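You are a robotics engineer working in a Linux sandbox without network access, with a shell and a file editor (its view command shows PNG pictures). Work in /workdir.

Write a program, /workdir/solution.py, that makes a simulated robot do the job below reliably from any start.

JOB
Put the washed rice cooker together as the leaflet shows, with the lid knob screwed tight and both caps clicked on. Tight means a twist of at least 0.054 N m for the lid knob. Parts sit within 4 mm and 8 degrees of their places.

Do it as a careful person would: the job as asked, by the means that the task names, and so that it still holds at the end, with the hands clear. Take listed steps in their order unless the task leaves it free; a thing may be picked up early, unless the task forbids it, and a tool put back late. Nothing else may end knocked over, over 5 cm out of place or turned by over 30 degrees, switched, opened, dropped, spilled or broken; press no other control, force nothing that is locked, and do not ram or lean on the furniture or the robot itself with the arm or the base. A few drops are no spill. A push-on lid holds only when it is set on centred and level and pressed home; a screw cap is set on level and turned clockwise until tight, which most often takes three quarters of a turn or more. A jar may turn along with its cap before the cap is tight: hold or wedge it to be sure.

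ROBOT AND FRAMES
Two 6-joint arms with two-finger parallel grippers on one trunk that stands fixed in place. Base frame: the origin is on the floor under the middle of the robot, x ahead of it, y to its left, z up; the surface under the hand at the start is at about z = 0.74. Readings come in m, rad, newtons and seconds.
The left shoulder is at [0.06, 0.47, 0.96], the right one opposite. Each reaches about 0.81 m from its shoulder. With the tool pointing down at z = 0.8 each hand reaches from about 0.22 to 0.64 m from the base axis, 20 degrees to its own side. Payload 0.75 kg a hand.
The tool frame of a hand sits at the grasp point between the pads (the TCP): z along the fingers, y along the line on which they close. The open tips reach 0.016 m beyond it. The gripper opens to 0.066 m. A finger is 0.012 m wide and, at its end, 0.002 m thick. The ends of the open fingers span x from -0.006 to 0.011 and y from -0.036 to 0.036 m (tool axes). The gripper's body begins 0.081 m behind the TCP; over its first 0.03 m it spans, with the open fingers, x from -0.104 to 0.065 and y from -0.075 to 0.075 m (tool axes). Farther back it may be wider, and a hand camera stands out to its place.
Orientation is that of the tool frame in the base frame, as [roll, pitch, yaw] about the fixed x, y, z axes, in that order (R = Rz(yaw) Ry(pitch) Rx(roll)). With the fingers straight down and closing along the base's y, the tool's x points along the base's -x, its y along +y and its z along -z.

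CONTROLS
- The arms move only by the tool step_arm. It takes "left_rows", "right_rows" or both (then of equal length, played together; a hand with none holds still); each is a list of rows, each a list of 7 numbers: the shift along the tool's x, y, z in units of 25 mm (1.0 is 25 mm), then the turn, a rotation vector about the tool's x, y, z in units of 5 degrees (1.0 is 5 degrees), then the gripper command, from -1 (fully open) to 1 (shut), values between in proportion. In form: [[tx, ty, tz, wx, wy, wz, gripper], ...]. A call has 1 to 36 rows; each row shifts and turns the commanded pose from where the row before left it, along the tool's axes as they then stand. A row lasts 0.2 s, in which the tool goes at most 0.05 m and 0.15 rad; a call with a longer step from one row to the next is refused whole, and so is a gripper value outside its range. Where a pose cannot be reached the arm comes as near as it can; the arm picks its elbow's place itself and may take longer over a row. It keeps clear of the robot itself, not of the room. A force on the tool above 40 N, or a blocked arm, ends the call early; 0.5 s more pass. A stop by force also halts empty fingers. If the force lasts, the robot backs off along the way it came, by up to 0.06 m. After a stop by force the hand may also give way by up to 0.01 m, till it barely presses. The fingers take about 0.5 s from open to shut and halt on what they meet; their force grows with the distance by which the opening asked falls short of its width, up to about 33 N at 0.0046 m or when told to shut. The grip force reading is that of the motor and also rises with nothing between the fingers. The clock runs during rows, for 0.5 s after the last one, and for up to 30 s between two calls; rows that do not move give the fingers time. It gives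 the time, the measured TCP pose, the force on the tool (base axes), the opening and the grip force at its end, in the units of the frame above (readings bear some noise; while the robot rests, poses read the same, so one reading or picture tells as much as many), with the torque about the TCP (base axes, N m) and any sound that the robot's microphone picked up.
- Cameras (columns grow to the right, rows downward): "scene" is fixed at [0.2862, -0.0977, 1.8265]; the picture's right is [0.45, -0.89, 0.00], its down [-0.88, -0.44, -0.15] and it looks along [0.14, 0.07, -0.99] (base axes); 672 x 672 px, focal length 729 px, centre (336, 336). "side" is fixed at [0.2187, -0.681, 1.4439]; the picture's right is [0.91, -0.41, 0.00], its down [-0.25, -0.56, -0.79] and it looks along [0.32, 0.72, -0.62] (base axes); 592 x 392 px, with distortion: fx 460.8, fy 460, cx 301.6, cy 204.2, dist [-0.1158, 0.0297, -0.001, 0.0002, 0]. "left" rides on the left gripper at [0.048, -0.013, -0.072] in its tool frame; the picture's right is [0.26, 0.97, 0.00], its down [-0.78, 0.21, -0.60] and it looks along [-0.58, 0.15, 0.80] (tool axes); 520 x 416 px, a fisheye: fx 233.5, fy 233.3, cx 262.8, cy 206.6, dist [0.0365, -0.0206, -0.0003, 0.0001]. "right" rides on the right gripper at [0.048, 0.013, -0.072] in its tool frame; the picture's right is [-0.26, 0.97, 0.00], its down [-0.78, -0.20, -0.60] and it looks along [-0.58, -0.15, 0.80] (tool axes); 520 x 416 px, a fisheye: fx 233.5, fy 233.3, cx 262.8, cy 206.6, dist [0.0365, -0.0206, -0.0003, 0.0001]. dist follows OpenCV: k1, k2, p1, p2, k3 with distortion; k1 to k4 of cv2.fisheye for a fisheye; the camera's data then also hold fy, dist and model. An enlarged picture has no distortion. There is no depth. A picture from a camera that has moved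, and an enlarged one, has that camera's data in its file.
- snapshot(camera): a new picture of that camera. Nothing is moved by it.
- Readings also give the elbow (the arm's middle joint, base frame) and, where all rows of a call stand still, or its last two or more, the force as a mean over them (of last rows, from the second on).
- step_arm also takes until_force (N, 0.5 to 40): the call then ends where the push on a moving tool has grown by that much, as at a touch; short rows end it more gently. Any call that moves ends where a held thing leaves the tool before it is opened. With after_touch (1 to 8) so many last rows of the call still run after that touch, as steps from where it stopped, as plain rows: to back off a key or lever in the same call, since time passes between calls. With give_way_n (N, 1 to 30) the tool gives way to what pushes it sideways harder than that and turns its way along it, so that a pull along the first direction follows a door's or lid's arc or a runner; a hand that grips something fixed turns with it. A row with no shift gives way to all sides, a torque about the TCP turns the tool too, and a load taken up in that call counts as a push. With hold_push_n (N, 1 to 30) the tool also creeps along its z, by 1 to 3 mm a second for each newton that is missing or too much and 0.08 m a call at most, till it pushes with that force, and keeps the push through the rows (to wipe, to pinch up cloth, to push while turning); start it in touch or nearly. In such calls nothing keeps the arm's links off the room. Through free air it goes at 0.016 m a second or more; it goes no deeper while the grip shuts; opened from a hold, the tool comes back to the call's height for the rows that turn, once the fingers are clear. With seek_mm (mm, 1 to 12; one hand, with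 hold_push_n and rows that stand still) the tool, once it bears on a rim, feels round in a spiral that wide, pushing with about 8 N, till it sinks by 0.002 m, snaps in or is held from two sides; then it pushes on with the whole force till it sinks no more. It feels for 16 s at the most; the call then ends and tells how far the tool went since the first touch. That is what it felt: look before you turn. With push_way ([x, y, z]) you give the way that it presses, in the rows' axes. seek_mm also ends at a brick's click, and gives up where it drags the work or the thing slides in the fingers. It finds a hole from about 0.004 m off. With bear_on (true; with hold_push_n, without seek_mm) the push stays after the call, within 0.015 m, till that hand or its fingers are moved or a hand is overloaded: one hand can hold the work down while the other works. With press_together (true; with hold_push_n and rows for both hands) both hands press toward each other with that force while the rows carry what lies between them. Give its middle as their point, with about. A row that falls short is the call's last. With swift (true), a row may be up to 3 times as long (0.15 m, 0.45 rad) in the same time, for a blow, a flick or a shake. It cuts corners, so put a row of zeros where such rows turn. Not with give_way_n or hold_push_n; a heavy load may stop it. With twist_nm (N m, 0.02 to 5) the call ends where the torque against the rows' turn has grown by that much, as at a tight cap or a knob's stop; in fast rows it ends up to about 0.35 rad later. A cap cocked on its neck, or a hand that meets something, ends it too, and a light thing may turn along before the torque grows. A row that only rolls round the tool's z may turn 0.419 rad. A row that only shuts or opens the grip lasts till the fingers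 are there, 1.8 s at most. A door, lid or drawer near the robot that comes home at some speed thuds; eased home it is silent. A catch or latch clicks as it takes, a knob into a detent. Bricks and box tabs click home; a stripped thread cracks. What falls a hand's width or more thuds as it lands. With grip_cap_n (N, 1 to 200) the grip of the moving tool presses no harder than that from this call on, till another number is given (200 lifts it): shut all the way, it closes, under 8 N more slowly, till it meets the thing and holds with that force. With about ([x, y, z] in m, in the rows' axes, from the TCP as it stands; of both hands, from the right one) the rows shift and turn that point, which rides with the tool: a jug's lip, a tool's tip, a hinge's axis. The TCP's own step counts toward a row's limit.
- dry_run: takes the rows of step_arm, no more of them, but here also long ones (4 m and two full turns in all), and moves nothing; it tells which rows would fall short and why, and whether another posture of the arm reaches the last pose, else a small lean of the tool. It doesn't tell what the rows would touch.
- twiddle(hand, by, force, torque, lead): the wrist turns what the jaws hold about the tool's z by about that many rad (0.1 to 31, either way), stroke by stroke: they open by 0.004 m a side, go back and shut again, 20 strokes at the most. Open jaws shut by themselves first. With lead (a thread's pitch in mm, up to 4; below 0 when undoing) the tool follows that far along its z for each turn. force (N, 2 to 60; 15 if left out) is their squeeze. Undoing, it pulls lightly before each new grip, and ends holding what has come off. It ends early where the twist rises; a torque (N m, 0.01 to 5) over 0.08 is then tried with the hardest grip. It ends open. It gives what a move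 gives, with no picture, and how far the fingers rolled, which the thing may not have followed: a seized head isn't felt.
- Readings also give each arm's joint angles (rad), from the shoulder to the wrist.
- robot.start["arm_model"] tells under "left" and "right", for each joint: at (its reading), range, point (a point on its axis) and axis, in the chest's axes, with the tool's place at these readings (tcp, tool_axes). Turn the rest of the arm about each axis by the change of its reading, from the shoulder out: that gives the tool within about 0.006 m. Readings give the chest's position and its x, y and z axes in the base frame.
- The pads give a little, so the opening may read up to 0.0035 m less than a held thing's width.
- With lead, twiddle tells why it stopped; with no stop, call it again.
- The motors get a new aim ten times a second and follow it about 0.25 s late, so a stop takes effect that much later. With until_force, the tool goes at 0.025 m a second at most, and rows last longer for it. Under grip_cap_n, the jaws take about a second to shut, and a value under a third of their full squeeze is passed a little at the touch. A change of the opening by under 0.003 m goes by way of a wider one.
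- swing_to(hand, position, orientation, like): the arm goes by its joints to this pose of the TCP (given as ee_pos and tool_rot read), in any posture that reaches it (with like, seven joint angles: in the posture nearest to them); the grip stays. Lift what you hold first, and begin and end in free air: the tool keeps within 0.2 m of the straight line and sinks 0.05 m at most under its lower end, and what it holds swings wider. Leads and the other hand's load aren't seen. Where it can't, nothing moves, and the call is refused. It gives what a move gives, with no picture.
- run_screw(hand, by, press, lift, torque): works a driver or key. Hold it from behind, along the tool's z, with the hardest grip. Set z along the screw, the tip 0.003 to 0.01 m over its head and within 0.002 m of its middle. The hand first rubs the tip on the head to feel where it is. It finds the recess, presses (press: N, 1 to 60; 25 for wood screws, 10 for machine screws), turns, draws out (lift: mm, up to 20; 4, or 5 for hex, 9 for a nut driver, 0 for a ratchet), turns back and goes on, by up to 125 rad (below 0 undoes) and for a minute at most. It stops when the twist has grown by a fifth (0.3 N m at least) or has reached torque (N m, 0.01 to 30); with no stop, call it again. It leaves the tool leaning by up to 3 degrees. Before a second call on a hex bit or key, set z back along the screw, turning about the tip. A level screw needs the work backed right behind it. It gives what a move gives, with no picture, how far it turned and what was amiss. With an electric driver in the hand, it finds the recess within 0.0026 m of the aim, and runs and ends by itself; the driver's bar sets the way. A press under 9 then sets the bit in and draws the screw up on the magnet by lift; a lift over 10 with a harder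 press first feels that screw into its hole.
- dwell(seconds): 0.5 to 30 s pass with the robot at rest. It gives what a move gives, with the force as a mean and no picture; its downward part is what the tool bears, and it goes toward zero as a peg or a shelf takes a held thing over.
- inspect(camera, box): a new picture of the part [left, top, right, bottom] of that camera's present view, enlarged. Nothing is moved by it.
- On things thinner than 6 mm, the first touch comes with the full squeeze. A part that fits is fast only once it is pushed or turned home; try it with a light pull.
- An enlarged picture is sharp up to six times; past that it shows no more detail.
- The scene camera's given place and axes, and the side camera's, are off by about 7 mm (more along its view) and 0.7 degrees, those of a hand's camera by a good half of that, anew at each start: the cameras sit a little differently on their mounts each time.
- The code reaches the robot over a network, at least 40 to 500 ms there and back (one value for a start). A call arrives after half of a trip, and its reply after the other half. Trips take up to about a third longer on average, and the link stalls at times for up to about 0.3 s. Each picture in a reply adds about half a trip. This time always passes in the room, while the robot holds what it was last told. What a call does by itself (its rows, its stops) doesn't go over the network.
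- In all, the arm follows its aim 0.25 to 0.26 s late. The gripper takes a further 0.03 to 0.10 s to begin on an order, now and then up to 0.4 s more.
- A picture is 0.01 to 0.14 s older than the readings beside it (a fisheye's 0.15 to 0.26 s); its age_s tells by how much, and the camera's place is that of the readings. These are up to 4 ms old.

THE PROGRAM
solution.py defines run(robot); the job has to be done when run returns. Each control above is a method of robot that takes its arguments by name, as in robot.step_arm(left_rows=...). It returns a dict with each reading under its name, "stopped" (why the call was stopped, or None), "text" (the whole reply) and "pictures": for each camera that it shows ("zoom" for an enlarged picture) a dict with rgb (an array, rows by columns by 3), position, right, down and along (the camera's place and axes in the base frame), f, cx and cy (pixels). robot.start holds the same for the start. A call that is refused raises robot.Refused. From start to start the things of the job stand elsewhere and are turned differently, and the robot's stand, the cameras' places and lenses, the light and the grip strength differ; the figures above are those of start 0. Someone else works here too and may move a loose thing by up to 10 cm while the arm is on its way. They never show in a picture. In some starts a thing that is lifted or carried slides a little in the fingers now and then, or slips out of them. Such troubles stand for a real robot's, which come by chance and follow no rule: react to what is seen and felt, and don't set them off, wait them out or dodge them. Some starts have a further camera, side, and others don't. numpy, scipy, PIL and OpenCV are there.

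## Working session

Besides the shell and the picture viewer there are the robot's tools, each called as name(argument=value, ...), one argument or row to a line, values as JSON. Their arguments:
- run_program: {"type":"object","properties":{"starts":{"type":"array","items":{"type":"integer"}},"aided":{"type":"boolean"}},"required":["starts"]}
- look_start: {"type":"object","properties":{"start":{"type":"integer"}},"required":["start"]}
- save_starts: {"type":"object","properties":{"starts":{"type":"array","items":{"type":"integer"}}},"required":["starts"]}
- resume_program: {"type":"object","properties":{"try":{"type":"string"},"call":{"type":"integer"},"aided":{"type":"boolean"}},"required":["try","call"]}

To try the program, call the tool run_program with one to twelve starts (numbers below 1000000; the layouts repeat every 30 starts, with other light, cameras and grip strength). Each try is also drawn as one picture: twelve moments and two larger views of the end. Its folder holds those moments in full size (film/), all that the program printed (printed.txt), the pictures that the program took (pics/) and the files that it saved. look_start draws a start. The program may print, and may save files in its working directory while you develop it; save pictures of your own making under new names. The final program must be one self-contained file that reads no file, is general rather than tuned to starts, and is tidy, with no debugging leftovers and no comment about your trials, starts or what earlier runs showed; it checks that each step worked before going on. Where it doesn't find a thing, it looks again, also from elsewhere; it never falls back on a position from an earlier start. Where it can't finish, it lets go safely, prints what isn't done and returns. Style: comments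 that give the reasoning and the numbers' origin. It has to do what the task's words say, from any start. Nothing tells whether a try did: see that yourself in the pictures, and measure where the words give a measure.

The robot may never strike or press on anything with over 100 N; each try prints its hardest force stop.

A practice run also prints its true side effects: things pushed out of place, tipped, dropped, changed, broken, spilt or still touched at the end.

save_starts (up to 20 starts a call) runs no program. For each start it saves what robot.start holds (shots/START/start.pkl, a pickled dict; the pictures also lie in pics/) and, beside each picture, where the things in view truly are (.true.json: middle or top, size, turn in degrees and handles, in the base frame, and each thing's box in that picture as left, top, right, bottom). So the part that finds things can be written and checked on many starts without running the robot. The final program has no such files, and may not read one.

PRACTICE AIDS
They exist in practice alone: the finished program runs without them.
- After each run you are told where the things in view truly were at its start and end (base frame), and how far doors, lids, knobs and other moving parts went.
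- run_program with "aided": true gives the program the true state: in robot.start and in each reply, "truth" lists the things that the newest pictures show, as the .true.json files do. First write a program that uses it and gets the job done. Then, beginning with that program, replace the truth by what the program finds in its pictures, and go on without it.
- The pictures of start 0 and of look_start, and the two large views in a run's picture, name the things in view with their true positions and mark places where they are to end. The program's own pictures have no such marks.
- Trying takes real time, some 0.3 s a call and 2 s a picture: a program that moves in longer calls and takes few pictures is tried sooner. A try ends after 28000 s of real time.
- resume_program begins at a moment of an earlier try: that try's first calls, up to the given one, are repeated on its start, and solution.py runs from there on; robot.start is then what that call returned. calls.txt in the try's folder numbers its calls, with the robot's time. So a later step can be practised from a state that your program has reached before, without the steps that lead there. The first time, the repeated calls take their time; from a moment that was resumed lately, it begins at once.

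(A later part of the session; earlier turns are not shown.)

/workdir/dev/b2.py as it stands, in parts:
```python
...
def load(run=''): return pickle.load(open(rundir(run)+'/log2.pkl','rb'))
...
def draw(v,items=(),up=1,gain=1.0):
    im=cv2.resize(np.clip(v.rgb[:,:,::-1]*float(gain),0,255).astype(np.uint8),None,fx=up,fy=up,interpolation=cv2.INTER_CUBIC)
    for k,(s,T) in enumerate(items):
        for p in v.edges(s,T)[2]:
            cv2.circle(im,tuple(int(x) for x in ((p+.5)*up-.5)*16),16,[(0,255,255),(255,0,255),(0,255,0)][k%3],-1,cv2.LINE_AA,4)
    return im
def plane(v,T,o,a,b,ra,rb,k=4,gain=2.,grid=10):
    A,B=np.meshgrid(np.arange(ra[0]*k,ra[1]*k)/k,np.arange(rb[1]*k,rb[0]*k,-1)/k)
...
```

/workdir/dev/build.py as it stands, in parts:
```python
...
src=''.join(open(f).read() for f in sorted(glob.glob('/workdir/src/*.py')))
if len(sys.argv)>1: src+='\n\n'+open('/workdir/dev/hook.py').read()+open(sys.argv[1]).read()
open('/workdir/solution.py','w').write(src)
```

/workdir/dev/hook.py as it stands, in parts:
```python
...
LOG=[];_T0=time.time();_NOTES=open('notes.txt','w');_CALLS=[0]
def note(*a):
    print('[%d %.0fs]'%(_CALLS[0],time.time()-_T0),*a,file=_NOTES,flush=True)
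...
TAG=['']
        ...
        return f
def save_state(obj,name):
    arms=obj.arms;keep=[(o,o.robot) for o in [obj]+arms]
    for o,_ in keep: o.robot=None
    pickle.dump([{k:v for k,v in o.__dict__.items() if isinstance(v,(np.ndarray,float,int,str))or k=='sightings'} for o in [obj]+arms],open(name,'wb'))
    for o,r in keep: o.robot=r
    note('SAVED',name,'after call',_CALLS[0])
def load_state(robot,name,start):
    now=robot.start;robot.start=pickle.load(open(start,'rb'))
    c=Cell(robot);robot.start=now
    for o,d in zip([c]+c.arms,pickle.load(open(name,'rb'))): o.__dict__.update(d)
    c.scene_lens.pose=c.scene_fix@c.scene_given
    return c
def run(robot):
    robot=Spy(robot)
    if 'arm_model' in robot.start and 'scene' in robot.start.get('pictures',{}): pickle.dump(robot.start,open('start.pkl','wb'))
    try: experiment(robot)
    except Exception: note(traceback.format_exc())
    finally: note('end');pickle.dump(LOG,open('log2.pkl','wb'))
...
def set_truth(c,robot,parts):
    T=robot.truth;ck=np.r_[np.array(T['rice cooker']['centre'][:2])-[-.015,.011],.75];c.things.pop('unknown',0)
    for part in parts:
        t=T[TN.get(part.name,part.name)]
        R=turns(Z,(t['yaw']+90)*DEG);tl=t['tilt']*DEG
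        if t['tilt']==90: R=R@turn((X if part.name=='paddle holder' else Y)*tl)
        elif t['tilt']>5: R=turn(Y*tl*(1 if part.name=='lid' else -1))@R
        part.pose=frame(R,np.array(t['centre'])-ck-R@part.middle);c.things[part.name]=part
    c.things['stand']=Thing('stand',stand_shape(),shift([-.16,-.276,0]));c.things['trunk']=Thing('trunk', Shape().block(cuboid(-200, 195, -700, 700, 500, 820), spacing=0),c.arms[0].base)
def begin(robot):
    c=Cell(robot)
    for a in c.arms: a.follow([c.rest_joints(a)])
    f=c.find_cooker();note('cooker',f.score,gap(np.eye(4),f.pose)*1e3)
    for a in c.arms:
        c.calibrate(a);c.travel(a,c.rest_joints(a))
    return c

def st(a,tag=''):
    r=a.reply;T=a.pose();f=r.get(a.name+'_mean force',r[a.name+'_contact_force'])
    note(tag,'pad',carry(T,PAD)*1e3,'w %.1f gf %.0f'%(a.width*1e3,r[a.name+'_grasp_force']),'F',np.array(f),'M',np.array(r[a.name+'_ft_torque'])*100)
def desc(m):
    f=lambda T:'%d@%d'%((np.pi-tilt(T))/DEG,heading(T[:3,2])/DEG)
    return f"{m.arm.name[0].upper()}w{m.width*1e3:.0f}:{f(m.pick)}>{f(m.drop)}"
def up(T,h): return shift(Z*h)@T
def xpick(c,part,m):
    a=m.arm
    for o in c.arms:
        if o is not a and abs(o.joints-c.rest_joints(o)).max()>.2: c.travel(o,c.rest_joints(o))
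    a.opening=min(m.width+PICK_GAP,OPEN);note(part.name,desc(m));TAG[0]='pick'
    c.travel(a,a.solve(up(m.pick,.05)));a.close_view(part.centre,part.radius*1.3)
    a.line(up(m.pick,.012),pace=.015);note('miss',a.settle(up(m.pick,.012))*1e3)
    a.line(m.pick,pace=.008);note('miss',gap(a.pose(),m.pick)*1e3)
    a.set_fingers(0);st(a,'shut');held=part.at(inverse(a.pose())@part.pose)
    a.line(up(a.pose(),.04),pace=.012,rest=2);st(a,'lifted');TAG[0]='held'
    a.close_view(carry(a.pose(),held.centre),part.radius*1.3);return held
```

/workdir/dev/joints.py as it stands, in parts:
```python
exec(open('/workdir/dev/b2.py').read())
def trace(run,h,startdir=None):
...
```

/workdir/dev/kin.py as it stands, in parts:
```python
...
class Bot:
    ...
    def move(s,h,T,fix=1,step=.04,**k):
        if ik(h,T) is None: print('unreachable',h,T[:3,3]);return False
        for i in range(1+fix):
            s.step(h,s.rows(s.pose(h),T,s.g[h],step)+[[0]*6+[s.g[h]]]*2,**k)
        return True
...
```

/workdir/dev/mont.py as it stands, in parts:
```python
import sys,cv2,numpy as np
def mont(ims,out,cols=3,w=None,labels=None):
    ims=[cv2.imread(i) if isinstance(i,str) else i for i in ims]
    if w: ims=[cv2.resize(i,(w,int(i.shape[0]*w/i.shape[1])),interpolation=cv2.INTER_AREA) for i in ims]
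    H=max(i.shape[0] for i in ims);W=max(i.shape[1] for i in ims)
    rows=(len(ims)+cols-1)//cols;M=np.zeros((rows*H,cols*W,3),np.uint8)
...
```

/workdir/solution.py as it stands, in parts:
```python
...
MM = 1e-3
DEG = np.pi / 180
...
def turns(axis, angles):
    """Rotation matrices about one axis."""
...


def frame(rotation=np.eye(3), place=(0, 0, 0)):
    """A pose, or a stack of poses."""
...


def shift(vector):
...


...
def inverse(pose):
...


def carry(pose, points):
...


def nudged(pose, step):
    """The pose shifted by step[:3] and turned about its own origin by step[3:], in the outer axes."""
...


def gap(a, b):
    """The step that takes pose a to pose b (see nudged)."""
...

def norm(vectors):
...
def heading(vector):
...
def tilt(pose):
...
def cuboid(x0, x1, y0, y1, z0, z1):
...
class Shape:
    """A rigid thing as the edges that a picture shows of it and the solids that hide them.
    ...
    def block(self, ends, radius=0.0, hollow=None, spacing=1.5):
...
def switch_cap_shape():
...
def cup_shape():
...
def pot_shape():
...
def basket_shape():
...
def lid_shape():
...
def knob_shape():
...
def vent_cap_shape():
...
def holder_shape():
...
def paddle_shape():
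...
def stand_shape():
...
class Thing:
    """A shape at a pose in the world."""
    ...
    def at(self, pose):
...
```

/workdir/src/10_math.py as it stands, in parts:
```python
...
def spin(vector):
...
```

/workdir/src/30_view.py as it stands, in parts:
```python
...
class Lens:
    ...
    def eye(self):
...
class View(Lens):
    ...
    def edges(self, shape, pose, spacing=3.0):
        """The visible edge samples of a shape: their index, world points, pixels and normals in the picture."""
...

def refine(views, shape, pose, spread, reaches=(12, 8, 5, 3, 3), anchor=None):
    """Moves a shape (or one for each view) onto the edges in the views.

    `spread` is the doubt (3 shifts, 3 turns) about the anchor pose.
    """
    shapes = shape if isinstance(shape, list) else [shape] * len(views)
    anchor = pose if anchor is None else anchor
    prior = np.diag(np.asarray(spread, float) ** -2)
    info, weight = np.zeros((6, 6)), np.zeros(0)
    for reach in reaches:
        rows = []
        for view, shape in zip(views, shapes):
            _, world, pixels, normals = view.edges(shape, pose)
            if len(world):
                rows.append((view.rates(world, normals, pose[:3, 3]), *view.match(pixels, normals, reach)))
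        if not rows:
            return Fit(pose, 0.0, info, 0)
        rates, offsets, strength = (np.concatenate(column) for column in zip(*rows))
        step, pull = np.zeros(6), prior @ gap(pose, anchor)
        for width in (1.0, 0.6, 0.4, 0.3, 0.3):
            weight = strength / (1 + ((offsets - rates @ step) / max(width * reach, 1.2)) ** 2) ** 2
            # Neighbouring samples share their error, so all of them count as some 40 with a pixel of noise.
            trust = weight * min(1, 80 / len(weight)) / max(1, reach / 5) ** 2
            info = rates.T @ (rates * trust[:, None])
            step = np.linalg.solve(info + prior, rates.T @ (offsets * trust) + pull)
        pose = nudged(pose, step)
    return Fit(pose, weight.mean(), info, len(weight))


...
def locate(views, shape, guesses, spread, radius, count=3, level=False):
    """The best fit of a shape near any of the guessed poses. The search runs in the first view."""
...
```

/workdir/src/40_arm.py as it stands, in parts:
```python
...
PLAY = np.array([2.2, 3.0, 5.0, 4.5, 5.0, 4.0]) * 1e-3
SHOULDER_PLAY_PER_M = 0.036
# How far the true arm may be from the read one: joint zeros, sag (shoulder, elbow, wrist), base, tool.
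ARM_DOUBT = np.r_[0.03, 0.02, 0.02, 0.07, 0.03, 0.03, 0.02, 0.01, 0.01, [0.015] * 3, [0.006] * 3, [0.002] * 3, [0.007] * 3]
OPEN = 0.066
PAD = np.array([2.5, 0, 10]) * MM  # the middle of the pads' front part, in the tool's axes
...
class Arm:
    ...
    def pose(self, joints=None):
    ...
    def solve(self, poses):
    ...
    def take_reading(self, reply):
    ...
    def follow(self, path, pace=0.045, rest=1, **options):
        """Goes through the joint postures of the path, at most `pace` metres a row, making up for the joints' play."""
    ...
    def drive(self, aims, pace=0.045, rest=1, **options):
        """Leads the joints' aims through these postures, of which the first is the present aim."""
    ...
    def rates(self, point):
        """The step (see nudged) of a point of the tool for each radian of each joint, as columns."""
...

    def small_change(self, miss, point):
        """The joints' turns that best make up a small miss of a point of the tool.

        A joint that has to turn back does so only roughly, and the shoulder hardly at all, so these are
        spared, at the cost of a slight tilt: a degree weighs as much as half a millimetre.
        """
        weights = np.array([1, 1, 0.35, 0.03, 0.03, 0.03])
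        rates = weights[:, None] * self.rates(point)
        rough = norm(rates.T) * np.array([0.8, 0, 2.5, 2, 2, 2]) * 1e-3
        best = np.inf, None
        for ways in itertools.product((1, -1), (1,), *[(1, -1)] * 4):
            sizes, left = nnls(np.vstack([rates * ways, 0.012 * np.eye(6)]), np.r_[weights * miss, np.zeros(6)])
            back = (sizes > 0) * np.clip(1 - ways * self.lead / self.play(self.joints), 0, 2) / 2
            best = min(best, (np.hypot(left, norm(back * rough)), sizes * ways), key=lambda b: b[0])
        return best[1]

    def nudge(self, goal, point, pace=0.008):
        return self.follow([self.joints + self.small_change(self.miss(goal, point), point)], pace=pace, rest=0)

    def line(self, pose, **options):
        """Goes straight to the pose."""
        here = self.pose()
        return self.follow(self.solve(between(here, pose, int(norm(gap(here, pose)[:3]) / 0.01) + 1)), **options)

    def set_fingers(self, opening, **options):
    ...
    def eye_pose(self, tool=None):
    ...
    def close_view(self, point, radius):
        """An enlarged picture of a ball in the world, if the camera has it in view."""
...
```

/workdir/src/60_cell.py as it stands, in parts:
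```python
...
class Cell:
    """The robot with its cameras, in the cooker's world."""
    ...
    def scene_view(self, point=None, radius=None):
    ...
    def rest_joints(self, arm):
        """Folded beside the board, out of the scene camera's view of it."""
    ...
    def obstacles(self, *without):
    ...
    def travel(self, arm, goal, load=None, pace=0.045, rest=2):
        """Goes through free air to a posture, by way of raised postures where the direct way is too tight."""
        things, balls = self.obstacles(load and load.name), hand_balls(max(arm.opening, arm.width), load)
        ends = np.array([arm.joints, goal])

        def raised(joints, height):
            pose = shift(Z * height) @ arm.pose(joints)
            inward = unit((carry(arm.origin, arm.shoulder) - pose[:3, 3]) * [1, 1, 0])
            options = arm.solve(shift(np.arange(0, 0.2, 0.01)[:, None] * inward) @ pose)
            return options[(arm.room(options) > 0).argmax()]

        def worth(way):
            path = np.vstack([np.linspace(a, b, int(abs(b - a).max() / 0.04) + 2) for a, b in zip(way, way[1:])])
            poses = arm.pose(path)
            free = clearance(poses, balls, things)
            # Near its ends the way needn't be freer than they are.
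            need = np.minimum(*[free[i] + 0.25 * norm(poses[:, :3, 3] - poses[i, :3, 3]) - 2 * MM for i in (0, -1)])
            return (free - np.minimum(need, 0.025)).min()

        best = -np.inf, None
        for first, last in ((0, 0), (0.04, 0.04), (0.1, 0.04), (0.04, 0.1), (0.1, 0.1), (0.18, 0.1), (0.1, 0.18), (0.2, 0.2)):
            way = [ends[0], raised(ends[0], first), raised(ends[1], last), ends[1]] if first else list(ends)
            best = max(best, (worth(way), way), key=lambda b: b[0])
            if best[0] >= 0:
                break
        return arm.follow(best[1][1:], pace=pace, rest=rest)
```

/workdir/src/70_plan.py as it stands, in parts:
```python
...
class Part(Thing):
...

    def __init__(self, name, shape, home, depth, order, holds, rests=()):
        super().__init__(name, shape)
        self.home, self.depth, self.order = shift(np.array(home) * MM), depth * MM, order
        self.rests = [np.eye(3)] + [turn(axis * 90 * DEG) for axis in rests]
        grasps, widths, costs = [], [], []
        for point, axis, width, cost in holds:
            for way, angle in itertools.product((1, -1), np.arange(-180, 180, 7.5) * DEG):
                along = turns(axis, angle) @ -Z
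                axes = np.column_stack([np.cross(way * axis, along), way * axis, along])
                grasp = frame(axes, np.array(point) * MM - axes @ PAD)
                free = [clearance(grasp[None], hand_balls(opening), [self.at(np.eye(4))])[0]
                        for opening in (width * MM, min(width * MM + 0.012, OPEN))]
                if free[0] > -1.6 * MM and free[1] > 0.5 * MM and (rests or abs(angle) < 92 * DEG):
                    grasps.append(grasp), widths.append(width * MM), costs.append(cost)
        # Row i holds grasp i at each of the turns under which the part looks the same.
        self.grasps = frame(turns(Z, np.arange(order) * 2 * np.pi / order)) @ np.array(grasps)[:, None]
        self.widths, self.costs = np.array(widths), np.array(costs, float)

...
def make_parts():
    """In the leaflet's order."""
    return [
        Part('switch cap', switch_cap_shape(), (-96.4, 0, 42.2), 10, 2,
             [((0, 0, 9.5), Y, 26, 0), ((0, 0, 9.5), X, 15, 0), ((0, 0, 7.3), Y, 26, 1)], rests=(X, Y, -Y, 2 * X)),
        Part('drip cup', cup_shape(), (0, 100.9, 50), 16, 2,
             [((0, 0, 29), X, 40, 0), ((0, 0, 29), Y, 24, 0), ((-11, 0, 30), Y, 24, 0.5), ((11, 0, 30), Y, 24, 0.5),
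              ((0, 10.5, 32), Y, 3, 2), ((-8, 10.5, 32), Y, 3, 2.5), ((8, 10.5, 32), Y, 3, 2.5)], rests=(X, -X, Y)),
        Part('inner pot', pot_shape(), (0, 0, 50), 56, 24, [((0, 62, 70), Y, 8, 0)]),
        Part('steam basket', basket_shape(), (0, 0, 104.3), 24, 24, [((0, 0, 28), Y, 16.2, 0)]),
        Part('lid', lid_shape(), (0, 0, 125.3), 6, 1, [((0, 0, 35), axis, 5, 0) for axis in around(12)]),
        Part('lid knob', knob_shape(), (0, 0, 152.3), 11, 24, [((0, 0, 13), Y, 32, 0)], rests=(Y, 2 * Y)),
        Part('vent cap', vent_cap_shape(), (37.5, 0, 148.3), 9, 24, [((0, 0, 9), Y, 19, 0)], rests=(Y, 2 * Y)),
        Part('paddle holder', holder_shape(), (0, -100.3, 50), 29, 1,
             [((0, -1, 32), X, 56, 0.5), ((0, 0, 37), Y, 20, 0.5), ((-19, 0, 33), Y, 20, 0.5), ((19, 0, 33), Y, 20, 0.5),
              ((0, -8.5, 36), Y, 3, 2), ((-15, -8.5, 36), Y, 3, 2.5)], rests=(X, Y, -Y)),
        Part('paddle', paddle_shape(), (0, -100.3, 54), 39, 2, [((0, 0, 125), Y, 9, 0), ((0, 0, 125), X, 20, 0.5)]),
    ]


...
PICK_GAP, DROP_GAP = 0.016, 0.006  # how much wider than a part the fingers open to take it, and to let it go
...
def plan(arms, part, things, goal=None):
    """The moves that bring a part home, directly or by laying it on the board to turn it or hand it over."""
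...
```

```bash
cd /workdir && python3 - <<'E'
s=open('src/30_view.py').read()
s=s.replace('''def refine(views, shape, pose, spread, reaches=(12, 8, 5, 3, 3), anchor=None):
    """Moves a shape (or one for each view) onto the edges in the views.

    `spread` is the doubt (3 shifts, 3 turns) about the anchor pose.
    """''','''def doubts(pose, pivot, sizes):
    """The spread (see refine) of a pose that may shift along the pivot's axes and turn about them by these sizes."""
    axes = pivot[:3, :3].T
    steps = np.block([[axes, 0 * axes], [np.cross(axes, pose[:3, 3] - pivot[:3, 3]), axes]])
    return steps.T * sizes


def refine(views, shape, pose, spread, reaches=(12, 8, 5, 3, 3), anchor=None):
    """Moves a shape (or one for each view) onto the edges in the views.

    `spread` is the doubt about the anchor pose: 3 shifts and 3 turns, or six likely steps as columns.
    """''')
s=s.replace("    prior = np.diag(np.asarray(spread, float) ** -2)\n","    spread = np.diag(spread) if np.ndim(spread) == 1 else spread\n    prior = np.linalg.inv(spread @ spread.T)\n")
open('src/30_view.py','w').write(s)

s=open('src/40_arm.py').read()
s=s.replace('''    def small_change(self, miss, point):''','''    def small_change(self, miss, point, lever=0.03):''')
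s=s.replace("weights = np.array([1, 1, 0.35, 0.03, 0.03, 0.03])","weights = np.array([1, 1, 0.35, lever, lever, lever])")
a=s.index("    def nudge(");b=s.index("    def line(")
s=s[:a]+'''    def lower(self, goal, point, height=0.0, within=0.8 * MM):
        """Comes down, in ever shorter steps, till a point of the tool is that high over its place at the goal."""
        for _ in range(10):
            miss = self.miss(goal, point)
            above = -miss[2] - height
            if above < 1.2 * MM and norm(miss[:2]) < within:
                break
            miss[2] = -np.clip(0.6 * above, 0, 0.03) if above > 3 * MM else -max(above - 0.5 * MM, 0)
            change = self.small_change(miss, point, 0.03 + 4 * np.clip(above, 0, 0.02))
            if self.follow([self.joints + change], pace=0.008, rest=0):
                break
        return self.miss(goal, point)

    def bear(self, change=np.zeros(6), push=0.0, pace=0.008, rest=0, **options):
        """A small move in touch with something, with the shoulder pressing the hand down by `push` newtons."""
        play = self.play(self.joints)
        lead = np.where(abs(change) > 3e-4, np.sign(change) * play, self.lead)
        lead[1] = play[1] + push * abs(self.rates(PAD)[2, 1]) / SHOULDER_STIFFNESS
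        stopped = self.drive(self.joints + np.array([self.lead, change + lead]), pace, rest, **options)
        self.lead = np.where(np.arange(6) == 1, self.lead, np.clip(self.lead, -play, play))
        return stopped

'''+s[b:]
s=s.replace("SHOULDER_PLAY_PER_M = 0.036\n","SHOULDER_PLAY_PER_M = 0.036\nSHOULDER_STIFFNESS = 230  # N m/rad, from the force readings while pressing\n")
open('src/40_arm.py','w').write(s)

s=open('src/60_cell.py').read()
s=s.replace('''            way = [ends[0], raised(ends[0], first), raised(ends[1], last), ends[1]] if first else list(ends)
''','''            way = [ends[0], raised(ends[0], first), raised(ends[1], last), ends[1]] if first else list(ends)
            way.insert(-1, goal - 0.025 * np.eye(6)[1])  # the shoulder's last move is downward, as its next will be
''')
open('src/60_cell.py','w').write(s)

s=open('src/70_plan.py').read()
s=s.replace("def __init__(self, name, shape, home, depth, order, holds, rests=()):","def __init__(self, name, shape, base, home, depth, order, holds, rests=()):")
s=s.replace("self.home, self.depth, self.order = shift","self.base, self.home, self.depth, self.order = base, shift")
for k,b in (("switch_cap_shape(), ",'cooker'),("cup_shape(), ",'cooker'),("pot_shape(), ",'cooker'),("basket_shape(), ",'inner pot'),("lid_shape(), ",'steam basket'),("knob_shape(), ",'lid'),("vent_cap_shape(), ",'lid'),("holder_shape(), ",'cooker'),("paddle_shape(), ",'paddle holder')):
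    s=s.replace("', "+k,"', "+k+repr(b)+", ")
open('src/70_plan.py','w').write(s)
E
cat > src/80_job.py <<'E'


# ---------------------------------------------------------------- handling parts

def raised(pose, height):
    return shift(Z * height) @ pose


def levelled(pose, height=None):
    """The pose without its tilt."""
    return frame(turns(Z, heading(pose[:3, 0])), [*pose[:2, 3], pose[2, 3] if height is None else height])


class Hands(Cell):
    """Takes parts and sets them down."""

    def __init__(self, robot):
        super().__init__(robot)
        self.parts = make_parts()
        self.things.update({part.name: part for part in self.parts})

    def home(self, part):
        """Where the part belongs, given where the thing that carries it is."""
        base = self.things[part.base]
        return levelled(base.pose) @ inverse(getattr(base, 'home', np.eye(4))) @ part.home

    def park(self, arm):
        if abs(arm.joints - self.rest_joints(arm)).max() > 0.2:
            self.travel(arm, self.rest_joints(arm))

    def hand_views(self, arm, point, radius, wide=False, load=None):
        """An enlarged picture of a ball, and the whole picture if that is asked for or the ball is too near."""
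        wide = wide or radius > 0.6 * norm(point - arm.eye_pose()[:3, 3])
        views = [view for view in (arm.close_view(point, radius), wide and arm.view()) if view]
        near = [t for t in self.obstacles('table', 'board', 'trunk', load and load.name)
                if norm(t.centre - point) < t.radius + 0.15]
        for view in views:
            view.screens += [(t.shape, t.pose) for t in near] + ([(load.shape, arm.pose() @ load.pose)] if load else [])
        return views

    def take(self, part, move):
        """Gives the part as it sits in the hand, or None."""
        arm = move.arm
        for other in self.arms:
            if other is not arm:
                self.park(other)
        arm.opening = min(move.width + PICK_GAP, OPEN)
        TAG[0] = 'pick'
        self.travel(arm, arm.solve(raised(move.pick, 0.04)), rest=1)
        views = self.hand_views(arm, part.centre, part.radius + 0.012)
        flat = tilt(part.pose) < 3 * DEG
        spread = np.r_[3, 3, 0.5 if flat else 2, [0.3 if flat else 5] * 2, 0.1 if part.order > 2 else 6] * ([MM] * 3 + [DEG] * 3)
        fit = locate(views, part.shape, [part.pose], doubts(part.pose, shift(part.centre), spread), 0.008, level=True)
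        note('look', part.name, round(fit.score, 2), gap(part.pose, fit.pose) * 1e3); mark(views, part.shape, fit.pose)
        part.pose = fit.pose
        miss = arm.lower(part.pose @ move.grasp, PAD, within=1.2 * MM)
        note('pick miss', miss * 1e3)
        arm.set_fingers(0)
        st(arm, 'shut')
        # Shutting centres the part between the pads and turns it square to them.
        off = gap(shift(PAD), inverse(part.pose @ move.grasp) @ arm.pose() @ shift(PAD)) * [1, 0, 1, 0, 1, 0]
        held = part.at(inverse(move.grasp @ nudged(shift(PAD), off) @ shift(-PAD)))
        arm.line(raised(arm.pose(), 0.03), pace=0.012)
        st(arm, 'lifted')
        return held

    def sight_held(self, arm, views, held):
        tool = arm.pose()
        spread = doubts(tool @ held.pose, tool @ shift(PAD), [1.5 * MM, 0.4 * MM, 1.5 * MM, 2 * DEG, 5 * DEG, 2 * DEG])
        fit = refine(views, held.shape, tool @ held.pose, spread, (20, 14, 9, 6, 4, 3))
        note('held', round(fit.score, 2), gap(held.pose, inverse(tool) @ fit.pose) * 1e3); mark(views, held.shape, fit.pose)
        held.pose = inverse(tool) @ fit.pose
        for view in views:
            view.screens[-1] = (held.shape, fit.pose)
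        return fit

    def sight_base(self, views, base):
        spread = [2 * MM, 2 * MM, 1 * MM, 0.5 * DEG, 0.5 * DEG, 0.01 if getattr(base, 'order', 1) > 2 else 2 * DEG]
        fit = refine(views, base.shape, base.pose, doubts(base.pose, shift(base.centre), spread), (14, 9, 6, 4, 3))
        note('base', base.name, round(fit.score, 2), gap(base.pose, fit.pose) * 1e3); mark(views, base.shape, fit.pose)
        return fit

    def hover(self, part, move, held):
        """Brings the held part over its place and looks at both. Gives the tool's goal and the part's foot in the tool."""
        arm, goal, base = move.arm, move.goal, self.things[part.base]
        TAG[0] = 'put'
        self.travel(arm, arm.solve(raised(goal @ inverse(held.pose), part.depth + 0.025)), held, pace=0.03, rest=1)
        arm.lower(goal @ inverse(held.pose), held.pose[:3, 3], part.depth + 0.012, within=3 * MM)
        views = self.hand_views(arm, carry(goal, Z * (part.depth + 0.012)), part.radius + 0.025, True, held)
        self.sight_held(arm, views, held)
        fit = self.sight_base(views, base)
        goal = fit.pose @ inverse(base.pose) @ goal
        base.pose = levelled(fit.pose, base.pose[2, 3])
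        return goal @ inverse(held.pose), held.pose[:3, 3]

    def seat(self, arm, goal, foot, depth):
        """Lets the part down. Where it meets a rim, it feels around under a light push till it drops in."""
        miss = arm.lower(goal, foot, depth + 1.5 * MM, within=0.6 * MM)
        note('hover', miss * 1e3)
        for count in range(30):
            miss = arm.miss(goal, foot)
            note('  feel', miss[:3] * 1e3, 'lead', arm.lead * 1e3, 'Fz', arm.reply[arm.name + '_contact_force'][2])
            if -miss[2] < depth - 2.5 * MM:
                break
            aside = 0.4 * MM * np.sqrt(max(count - 3, 0)) * (turns(Z, 2.4 * count) @ X)
            arm.bear(arm.small_change((miss + np.r_[aside, 0, 0, 0]) * [1, 1, 0, 1, 1, 1], foot), push=3)
        else:
            return False
        for count in range(4 + int(depth / (6 * MM))):
            miss = arm.miss(goal, foot)
            note('  down', miss[:3] * 1e3, 'lead', arm.lead * 1e3, 'Fz', arm.reply[arm.name + '_contact_force'][2])
            if -miss[2] < 1 * MM:
                break
            miss[2] = max(miss[2], -8 * MM)
            arm.bear(arm.small_change(miss, foot), push=1)
        return True

    def let_go(self, arm, width, rise=0.03):
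        arm.bear(push=0)
        arm.set_fingers(width + DROP_GAP)
        st(arm, 'open')
        arm.line(raised(arm.pose(), rise), pace=0.012, rest=0)
E
python3 - <<'E'
s=open('/workdir/dev/hook.py').read()
a=s.index("def save_state");b=s.index("def run(robot)")
s=s[:a]+'''def mark(views,shape,pose):
    for v in views:
        for e in LOG[::-1]:
            if e['kind']=='view' and e['rgb'] is v.rgb: e.setdefault('marks',[]).append(v.edges(shape,pose)[2]);break
def save_state(c,name,**more):
    plain=lambda o:{k:v for k,v in o.__dict__.items() if isinstance(v,(np.ndarray,float,int,str,set))or k=='sightings'}
    pickle.dump(dict(objs=[plain(o) for o in [c]+c.arms],things={k:t.pose for k,t in c.things.items()},start=START[0],more=more),open(name,'wb'))
    note('SAVED',name,'after call',_CALLS[0])
def load_state(robot,name,cls=None):
    d=pickle.load(open(name,'rb'));now=robot.start;robot.start=START[0]=d['start']
    c=(cls or Hands)(robot);robot.start=now
    for o,x in zip([c]+c.arms,d['objs']): o.__dict__.update(x)
    c.scene_lens.pose=c.scene_fix@c.scene_given;c.things.pop('unknown',0)
    c.things['stand']=Thing('stand',stand_shape());c.things['trunk']=Thing('trunk', Shape().block(cuboid(-200, 195, -700, 700, 500, 820), spacing=0))
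    for k,p in d['things'].items():
        if k in c.things: c.things[k].pose=p
    for a in c.arms: a.take_reading(now)
    c.more=d['more'];return c
START=[None]
'''+s[b:]
s=s.replace("pickle.dump(robot.start,open('start.pkl','wb'))","pickle.dump(robot.start,open('start.pkl','wb'));START[0]=robot.start")
s=s.replace("    c=Cell(robot)\n    for a in c.arms: a.follow","    c=Hands(robot)\n    for a in c.arms: a.follow")
s=s[:s.index("def xpick")]
open('/workdir/dev/hook.py','w').write(s)
s=open('/workdir/dev/b2.py').read()
s=s.replace("    return im\ndef plane","""    for k,P in enumerate(getattr(v,'e',{}).get('marks',[]) if not items else []):
        for p in P: cv2.circle(im,tuple(int(x) for x in ((p+.5)*up-.5)*16),16,[(0,255,255),(255,0,255),(0,255,0)][k%3],-1,cv2.LINE_AA,4)
    return im
def plane""")
open('/workdir/dev/b2.py','w').write(s)
E
cat > exp/e9.py <<'E'
def experiment(robot):
    c=begin(robot);c.scene_view();set_truth(c,robot,c.parts);save_state(c,'s0.pkl')
    for i,part in enumerate(c.parts[:5]):
        for m in plan(c.arms,part,c.obstacles(part.name),c.home(part))[:1]:
            a=m.arm;note('=====',part.name,desc(m))
            held=c.take(part,m);goal,foot=c.hover(part,m,held)
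            ok=c.seat(a,goal,foot,part.depth);note('seat',ok)
            for f in (4,7,10,13) if i==0 else (3,):
                a.bear(push=f,rest=2);note('push',f,a.miss(goal,foot)*1e3);st(a)
                if 'click' in a.reply['text']: break
            part.pose=levelled(a.pose()@held.pose,part.home[2,3])
            c.let_go(a,m.width);TAG[0]='after'
            V=c.hand_views(a,part.centre,part.radius+.02);f=c.sight_base(V,part);part.pose=levelled(f.pose,part.home[2,3])
            note('off',gap(c.home(part),f.pose)*1e3)
            if part.order>2: part.pose=shift(part.pose[:3,3])
            save_state(c,f's{i+1}.pkl')
    for a in c.arms: c.park(a)
    c.scene_view()
E
python3 dev/build.py exp/e9.py; python3 -c "import ast;ast.parse(open('solution.py').read())"
```

```text
(no output)
```

run_program(
  starts=[6],
  aided=true,
)

```text
start 6: the program ran to its end; ended at 285 s after 192 calls; force stops 0; side effects: none; picture: runs/020_start6/film.png
truly, at the start (base frame, m): inner pot middle [0.536, 0.329, 0.789], turned -90.0 degrees; steam basket middle [0.324, 0.322, 0.768], turned -76.0 degrees; cooker lid middle [0.506, -0.135, 0.769], turned 16.0 degrees; drip cup middle [0.352, 0.147, 0.769], turned 101.0 degrees; paddle holder middle [0.298, -0.108, 0.771], turned 116.0 degrees; rice paddle middle [0.356, -0.172, 0.824], turned -90.0 degrees; lid knob middle [0.36, 0.007, 0.761], turned 96.0 degrees; vent cap middle [0.343, 0.213, 0.757], turned 143.0 degrees; switch cap middle [0.375, -0.113, 0.757], turned 72.0 degrees; tamari flask middle [0.316, -0.305, 0.756], turned -87.0 degrees; mirin flask middle [0.391, -0.305, 0.756], turned -94.0 degrees; rice cooker middle [0.501, 0.115, 0.802], turned -90.0 degrees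; walnut board middle [0.451, 0.104, 0.761], turned -90.0 degrees; starch packet middle [0.471, -0.303, 0.758], turned -85.0 degrees; sesame tin middle [0.556, -0.26, 0.759], turned -82.0 degrees; ginger tin middle [0.561, -0.34, 0.76], turned -102.0 degrees
truly, at the end (base frame, m): inner pot middle [0.635, 0.116, 0.827], turned -56.0 degrees; steam basket middle [0.321, 0.322, 0.768], turned -75.0 degrees; cooker lid middle [0.415, -0.079, 0.769], turned -75.0 degrees; drip cup middle [0.574, 0.198, 0.823], turned 126.0 degrees; paddle holder middle [0.299, -0.109, 0.771], turned 116.0 degrees; rice paddle middle [0.357, -0.172, 0.824], turned -90.0 degrees; lid knob middle [0.361, 0.007, 0.761], turned 96.0 degrees; vent cap middle [0.344, 0.213, 0.757], turned 143.0 degrees; switch cap middle [0.552, 0.06, 0.801], turned 126.0 degrees; brown carton left bottom flap middle [0.336, -0.475, 0.748], turned to 0.0 degrees (shut 90.0, open 0.0); brown carton front bottom flap middle [0.332, -0.505, 0.742], turned to 0.0 degrees (shut 90.0, open 0.0); brown carton left wall middle [0.416, -0.475, 0.748], turned to 2.0 degrees (shut 90.0, open 0.0); tamari flask middle [0.316, -0.305, 0.756], turned -87.0 degrees; brown carton middle [0.416, -0.505, 0.742], turned -90.0 degrees; dinner tray middle [0.394, 0.584, 0.749], turned -90.0 degrees; mirin flask middle [0.391, -0.305, 0.756], turned -94.0 degrees
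truly, parts that move: brown carton left bottom flap turns from 90 (shut) to 0 (open) degrees: 0 at the start, 0 to 0 on the way, 0 at the end; brown carton front bottom flap turns from 90 (shut) to 0 (open) degrees: 0 at the start, 0 to 0 on the way, 0 at the end; brown carton left wall turns from 90 (shut) to 0 (open) degrees: 2 at the start, 2 to 2 on the way, 2 at the end
```

```bash
cd /workdir && cut -c1-170 $(ls -d runs/* | tail -1)/notes.txt | sed -n '/SAVED s0/,$p'
```

```text
[46 74s] SAVED s0.pkl after call 46
[46 74s] ===== switch cap Lw26:37@-18>37@0
[48 79s] look switch cap 0.63 [ 1.3 -0.5 -0.5 11.9  8.8  5.2]
[50 82s] pick miss [-0.7  0.6  1.3  1.9  3.   3.7]
[51 84s] shut pad [-140.5 -220.4    7.2] w 25.3 gf 32 F [-5.  10.4 10.2] M [-20. -10. -16.]
[52 87s] lifted pad [-139.6 -216.7   25.4] w 25.3 gf 33 F [  5.  -13.4  -4.6] M [-16.  -4. -13.]
[58 94s] held 0.67 [-0.8  0.2  0.5 19.1 20.7 13.7]
[58 94s] base cooker 0.43 [ 0.7  0.2 -0.1  2.6 -1.7  7. ]
[61 97s] hover [ -0.4   0.4 -11.2   1.1  -4.6   1.6]
[61 97s]   feel [ -0.4   0.4 -11.2] lead [-0.6 16.2  5.  -4.5  5.   1. ] Fz 1.0
[62 98s]   feel [-1.1 -2.4 -9.6] lead [-0.1 22.4  1.3  4.5  0.7 -4. ] Fz 5.1
[63 100s]   feel [-0.5 -1.6 -8.6] lead [ 2.2 24.3  0.9 -0.3 -5.   4. ] Fz 6.2
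[64 101s]   feel [-0.7 -0.7 -9. ] lead [ 2.2 26.   0.  -1.8 -5.  -3.1] Fz 7.3
[65 102s]   feel [-0.7 -0.2 -9. ] lead [ 2.2 24.4  0.5  1.9 -5.  -4. ] Fz 6.6
[66 104s]   feel [ 0.9 -0.8 -5.6] lead [ 2.2 18.5  2.7 -0.3 -5.   1.5] Fz 3.0
[66 104s]   down [ 0.9 -0.8 -5.6] lead [ 2.2 18.5  2.7 -0.3 -5.   1.5] Fz 3.0
[67 105s]   down [ 0.7 -0.9 -1.3] lead [ 2.  24.7  0.8 -4.5 -5.   4. ] Fz 7.5
[68 107s]   down [-0.3  0.1 -1.7] lead [ 1.2 23.1  2.  -4.3 -5.  -0.9] Fz 6.9
[69 108s]   down [-0.4  0.2 -1.6] lead [ 1.4 24.3  0.8 -2.  -4.5 -4. ] Fz 8.2
[70 109s]   down [-0.4  0.2 -1.4] lead [ 0.8 23.2  1.   0.1 -5.  -4. ] Fz 9.3
[71 110s] seat True
[72 112s] push 4 [-0.6  0.4 -1.2  1.9  5.4 -0.4]
[72 112s]  pad [-94.6  -0.5  52. ] w 25.3 gf 33 F [-3.4  5.5 10.2] M [26. -3. 19.]
[73 115s]    >> None heard: snap
[73 115s] push 7 [0.1 0.2 0.2 1.9 5.4 1.6]
[73 115s]  pad [-95.3  -0.3  50.6] w 25.3 gf 33 F [-5.5  6.5 14.3] M [ 39. -18.  28.]
[74 116s] push 10 [ 3.   0.5  4.  -3.6 -3.2  5.1]
[74 116s]  pad [-98.2  -0.7  46.7] w 25.3 gf 33 F [-8.9 11.1 15.8] M [ -4. -25.   1.]
[75 118s] push 13 [  8.3   0.7  12.4 -15.5 -17.2  10.5]
[75 118s]  pad [-103.4   -1.    38.4] w 25.3 gf 33 F [-10.2   7.9  14.6] M [ 19. -34.  20.]
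[77 121s] open pad [-102.7   -2.7   39. ] w 32.5 gf 0 F [-3.9  2.   6.8] M [11.  3.  7.]
[79 125s] base switch cap 0.23 [ 2.  -0.5  0.4 -8.4  4.8 13.3]
[79 125s] off [   -6.4    -1.3     0.4    -7.4   -13.3 -3138.7]
[79 125s] SAVED s1.pkl after call 79
[79 125s] ===== drip cup Lw40:0@0>0@0
[81 129s] look drip cup 0.59 [ 0.7 -0.9 -0.8 -1.5  0.8  0.3]
[85 131s] pick miss [ 0.8  0.6  0.3 -4.9  6.5 -1.5]
[86 133s] shut pad [-164.1   41.5   27.7] w 38.9 gf 33 F [-1.1  1.8  3.1] M [9. 6. 4.]
[87 135s] lifted pad [-165.6   43.2   55.3] w 38.9 gf 33 F [-0.3  0.3 -5.2] M [-12. -16.  -1.]
[91 140s] held 0.39 [ 0.2  0.6  0.3  8.1  1.8 -1.6]
[91 140s] base cooker 0.47 [ 0.3 -0.5 -1.2  0.3  2.7  5.3]
[94 142s] hover [  0.6  -0.2 -15.8  -1.1  -4.1  -3. ]
[94 142s]   feel [  0.6  -0.2 -15.8] lead [-1.7  8.7 -0.2 -4.5  3.5 -4. ] Fz 1.8
[95 143s]   feel [ 0.  -0.8 -8.1] lead [-1.  16.  -3.2 -3.3  5.  -4. ] Fz 3.3
[95 143s]   down [ 0.  -0.8 -8.1] lead [-1.  16.  -3.2 -3.3  5.  -4. ] Fz 3.3
[96 144s]   down [ 0.6 -0.8 -0.3] lead [ 2.2 25.4 -5.  -3.7  3.6 -2.2] Fz 6.7
[96 144s] seat True
[97 146s] push 3 [  0.4  -0.5  -0.2 -10.  -16.5   1.9]
[97 146s]  pad [ -0.7 100.3  77.8] w 38.9 gf 33 F [-7.1  4.7  7.7] M [ 0. -5.  0.]
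[99 148s] open pad [ -1.9 100.8  72.1] w 45.7 gf 0 F [-8.4  5.4  1.1] M [-13. -18.   1.]
[101 150s] base drip cup 0.45 [ 0.8 -0.4 -0.5 -2.4  1.1 -1.5]
[101 150s] off [   0.5    0.1   -0.5    1.7    3.8 3138.3]
[101 150s] SAVED s2.pkl after call 101
[101 150s] ===== inner pot Lw8:0@0>0@0
[103 153s] look inner pot 0.57 [-0.5 -0.  -0.6 -1.5  0.8 -0. ]
[106 155s] pick miss [-0.2 -0.5  0.8 -0.4  2.5 -2. ]
[107 156s] shut pad [ 19.7 287.5  67.2] w 5.8 gf 33 F [2.1 0.2 5.3] M [-25.  29.   1.]
[108 159s] lifted pad [ 16.1 287.6  91.7] w 5.0 gf 33 F [-0.5  0.8 -6.6] M [  2. -19.   5.]
[113 166s] held 0.2 [  2.3   0.8   2.  -19.1  40.1  -1.2]
[113 166s] base cooker 0.34 [ 0.3 -0.  -0.3  0.1 -0.6  0.4]
[123 178s] hover [  0.9  -0.4 -53.8 -30.5 -57.2   9.5]
[123 178s]   feel [  0.9  -0.4 -53.8] lead [-0.2 14.4 -4.9  1.2  5.  -1.8] Fz 8.8
[124 180s]   feel [  1.5  -0.2 -53.1] lead [-0.4 30.2 -5.  -0.3  3.7  4. ] Fz 6.3
[124 180s]   down [  1.5  -0.2 -53.1] lead [-0.4 30.2 -5.  -0.3  3.7  4. ] Fz 6.3
[125 181s]   down [ -0.5   0.9 -39.4] lead [-0.9  6.4  5.  -4.5 -5.  -4. ] Fz 5.4
[126 183s]   down [  2.6   1.7 -20.9] lead [-2.2 17.6 -5.  -4.5  5.  -4. ] Fz 1.9
[127 185s]   down [ 2.2  0.5 -5.8] lead [-2.2 16.  -0.9 -4.5 -0.3 -4. ] Fz 3.1
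[128 186s]   down [ 0.4 -3.8  4.3] lead [ 0.5 13.7  5.   1.5 -5.   4. ] Fz 5.9
[128 186s] seat True
[129 189s] push 3 [  0.5  -5.5  10.5 -55.2 -74.2  18.6]
[129 189s]  pad [  6.1  63.8 111.1] w 6.0 gf 33 F [-2.5 -0.6  7.5] M [-43.  -5. -12.]
[131 192s] open pad [  7.2  66.8 110. ] w 14.1 gf 1 F [-0.  -2.   8.8] M [6. 5. 4.]
[134 196s] base inner pot 0.36 [ 1.7 -0.7 -3.  15.2  1.7  0. ]
[134 196s] off [  1.2   4.8  -3.   15.2   1.8 -16.6]
[134 196s] SAVED s3.pkl after call 134
[134 196s] ===== steam basket Lw16:7@28>7@-30
[136 199s] look steam basket 0.57 [ 0.  -0.8  0.1  2.  -0.8  0. ]
[140 201s] pick miss [ 0.2 -1.  -1.1 -5.1  1.8  0.5]
[141 202s] shut pad [-192.4  218.2   29.1] w 14.7 gf 33 F [-0.6  1.3  1.1] M [-12. -14.  -9.]
[142 204s] lifted pad [-195.7  219.1   55.9] w 15.8 gf 0 F [-1.2  0.4 -6. ] M [-14. -20.  -5.]
[143 204s]    >> stopped in row 2 (left hand): the held thing left the tool; the commanded pose is now the measured one stopped in row 2 (left hand): the held thing left 
[152 223s] held 0.0 [-0.  0. -0.  0. -0.  0.]
[152 223s] base inner pot 0.1 [ 0.   0.2  0.   0.1 -0.  -0. ]
[162 238s] hover [ -2.   -1.1 127.3  12.3   5.6   2.7]
[162 238s]   feel [ -2.   -1.1 127.3] lead [ 2.2 22.5  5.   1.  -5.   2.2] Fz 24.1
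[162 238s]   down [ -2.   -1.1 127.3] lead [ 2.2 22.5  5.   1.  -5.   2.2] Fz 24.1
[162 238s] seat True
[163 240s] push 3 [ -2.   -1.1 127.3  12.3   5.6   2.7]
[163 240s]  pad [4.5 6.1 6. ] w 0.0 gf 25 F [-18.8   7.1  24.7] M [ 10. -43.   6.]
[165 244s] open pad [ 0.9 -0.8  6. ] w 20.7 gf 0 F [-14.7   0.8  21.2] M [ 33. -38.  21.]
[167 248s] base steam basket 0.0 [0. 0. 0. 0. 0. 0.]
[167 248s] off [   2.     1.1    0.     0.     0.  -788.1]
[167 248s] SAVED s4.pkl after call 167
[167 249s] ===== lid Rw5:7@76>7@-14
[170 254s] look lid 0.54 [ 0.   0.3 -0.4 -2.4  1.  -5.3]
[172 255s] pick miss [ 0.4 -0.1  0.2 12.6 -8.1 -5.7]
[173 257s] shut pad [  -9.5 -238.8   33.9] w 4.6 gf 33 F [3.9 2.4 7.2] M [-12.  23.  -1.]
[174 259s] lifted pad [ -15.6 -243.1   45.5] w 4.6 gf 33 F [-0.3  0.  -4.8] M [  9. -12.  -2.]
[180 266s] held 0.55 [-1.3 -1.9  0.9 27.7 -3.9 -2.4]
[180 266s] base steam basket 0.0 [0. 0. 0. 0. 0. 0.]
[182 268s] hover [ 0.3  0.3 -7.6  0.4 -3.9  1.1]
[182 268s]   feel [ 0.3  0.3 -7.6] lead [-0.8 15.6  1.1  4.2 -1.6 -2.2] Fz 1.3
[183 268s]   feel [ 1.3  1.  -1.9] lead [-0.8 22.6 -5.   3.9  5.  -4. ] Fz 1.2
[183 268s]   down [ 1.3  1.  -1.9] lead [-0.8 22.6 -5.   3.9  5.  -4. ] Fz 1.2
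[184 269s]   down [ 1.5  1.7 -0. ] lead [-2.1 28.9 -5.   3.8  5.  -3.7] Fz 3.7
[184 269s] seat True
[185 271s] push 3 [ 1.4  1.6  0.2  1.8 -6.5 -0.8]
[185 271s]  pad [-102.3 -180.2   34.8] w 4.6 gf 34 F [-4.4 -3.8  3.2] M [-16.  19.  -8.]
[187 274s] open pad [-102.2 -180.7   34.7] w 10.6 gf 0 F [0.5 0.1 0.2] M [3. 2. 3.]
[190 276s] base lid 0.07 [-0.1  0.1  0.   4.  -3.6 -0.1]
[190 276s] off [-106.  -187.3    0.     3.5   -4.1  262.6]
[190 276s] SAVED s5.pkl after call 190
[192 279s] end
```

```bash
cd /workdir && cat > dev/pick.py <<'E'
exec(open('/workdir/dev/b2.py').read())
# pick.py RUN n,n,n width cols [gain]
V=views(sys.argv[1]);L=[(int(n),V[int(n)]) for n in sys.argv[2].split(',')]
mont([draw(v,gain=float(sys.argv[5]) if len(sys.argv)>5 else 1.2) for n,v in L],'/workdir/v/a.png',int(sys.argv[4]),int(sys.argv[3]),[f"{n} {v.e['cam']} {v.e['tag']}" for n,v in L])
E
python3 dev/pick.py 020 57,58,90,91,112,113,133,134,136 440 3 1.5
```

```text
(no output)
```

View /workdir/v/a.png

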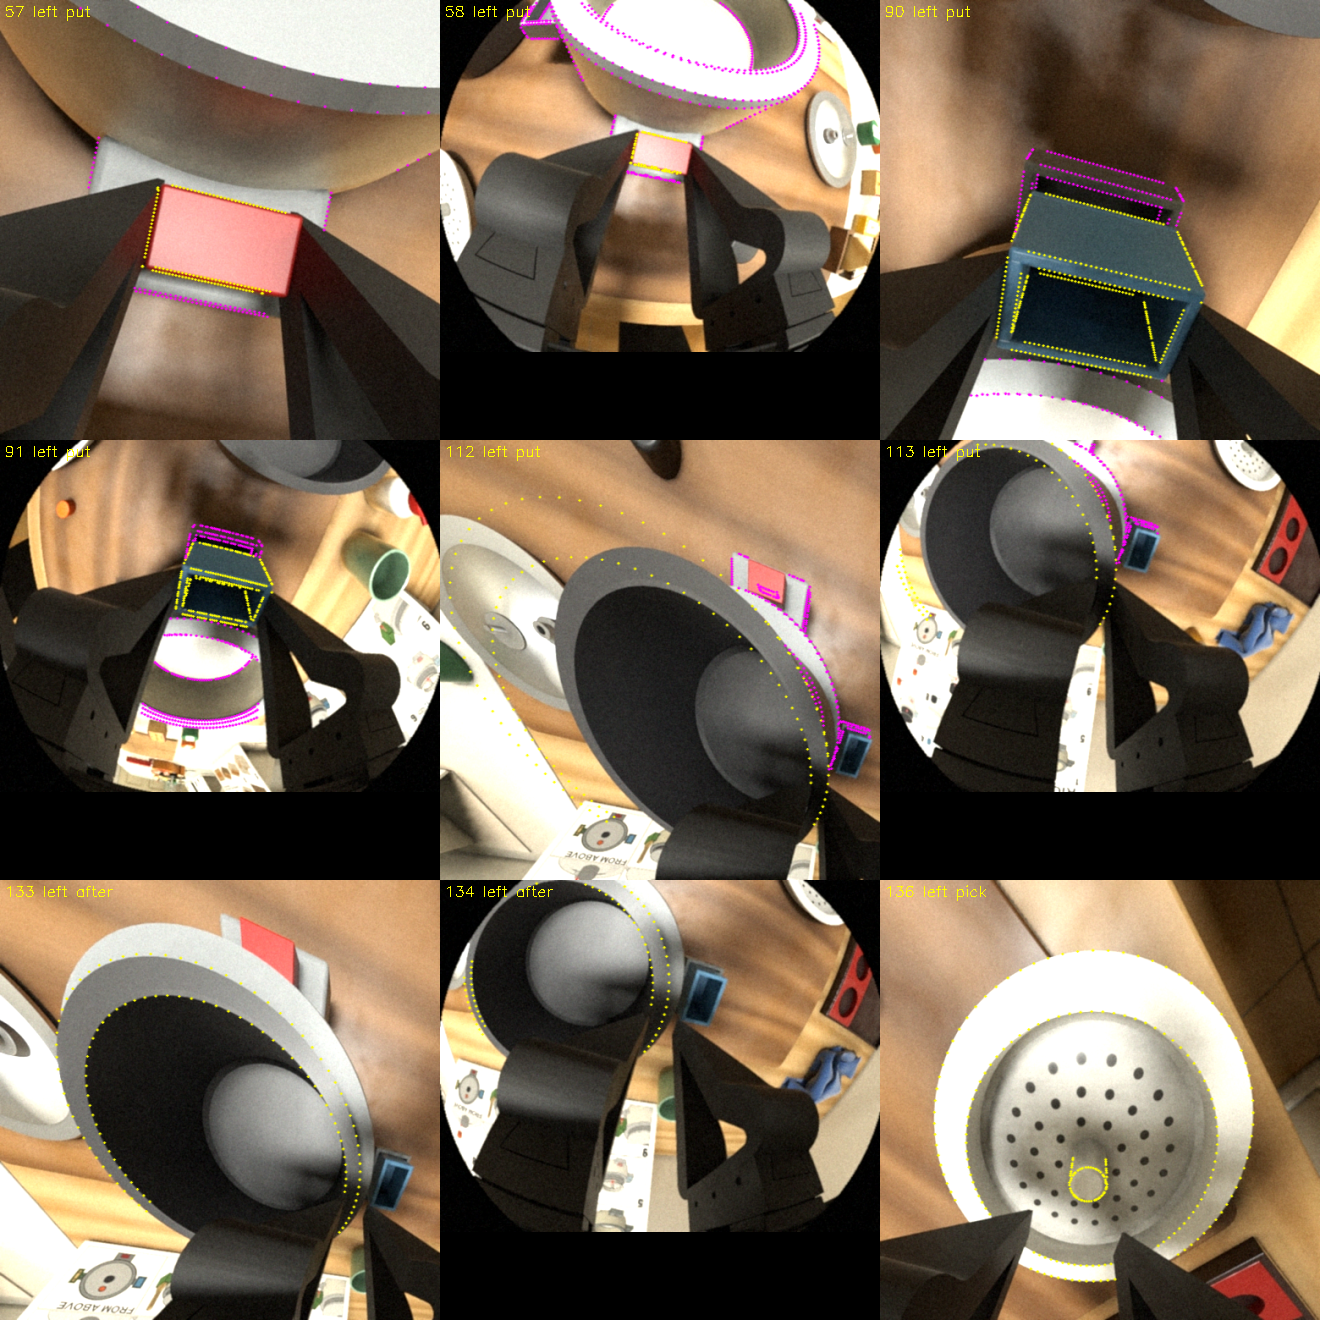

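```bash
cd /workdir && cat > t1.py <<'E'
exec(open('/workdir/dev/b2.py').read())
V=views('020');P=make_parts()[2]
vs=[V[112],V[113]];T=vs[0].e['tool']
G=P.grasps[0,0]
best=[]
for r,g in enumerate(P.grasps[:,0]):
    if abs(g[2,2]+1)<1e-6:
        for a in (-25,-18,-10,10,18,25):
            p=T@shift(PAD)@spin(X*a*DEG)@shift(-PAD)@inverse(g)
            f=refine(vs,P.shape,p,doubts(p,T@shift(PAD),[4*MM]*3+[8*DEG]*3),(30,20,14,9,6,4,3));best.append((f.score,r,a,f))
s,r,a,f=max(best,key=lambda b:b[0]);G=inverse(f.pose)@T;print(s,r,a,carry(G,PAD)*1e3,np.round(G[:3,:3],2).tolist())
cv2.imwrite('v/a.png',np.hstack([cv2.resize(draw(v,[(P.shape,f.pose)],gain=1.5),(520,520)) for v in vs]))
E
python3 t1.py
```

```text
0.4446517927843464 6 -10 [-0.1 61.  67.8] [[-1.0, 0.01, -0.01], [0.01, 0.98, -0.21], [0.0, -0.21, -0.98]]
```

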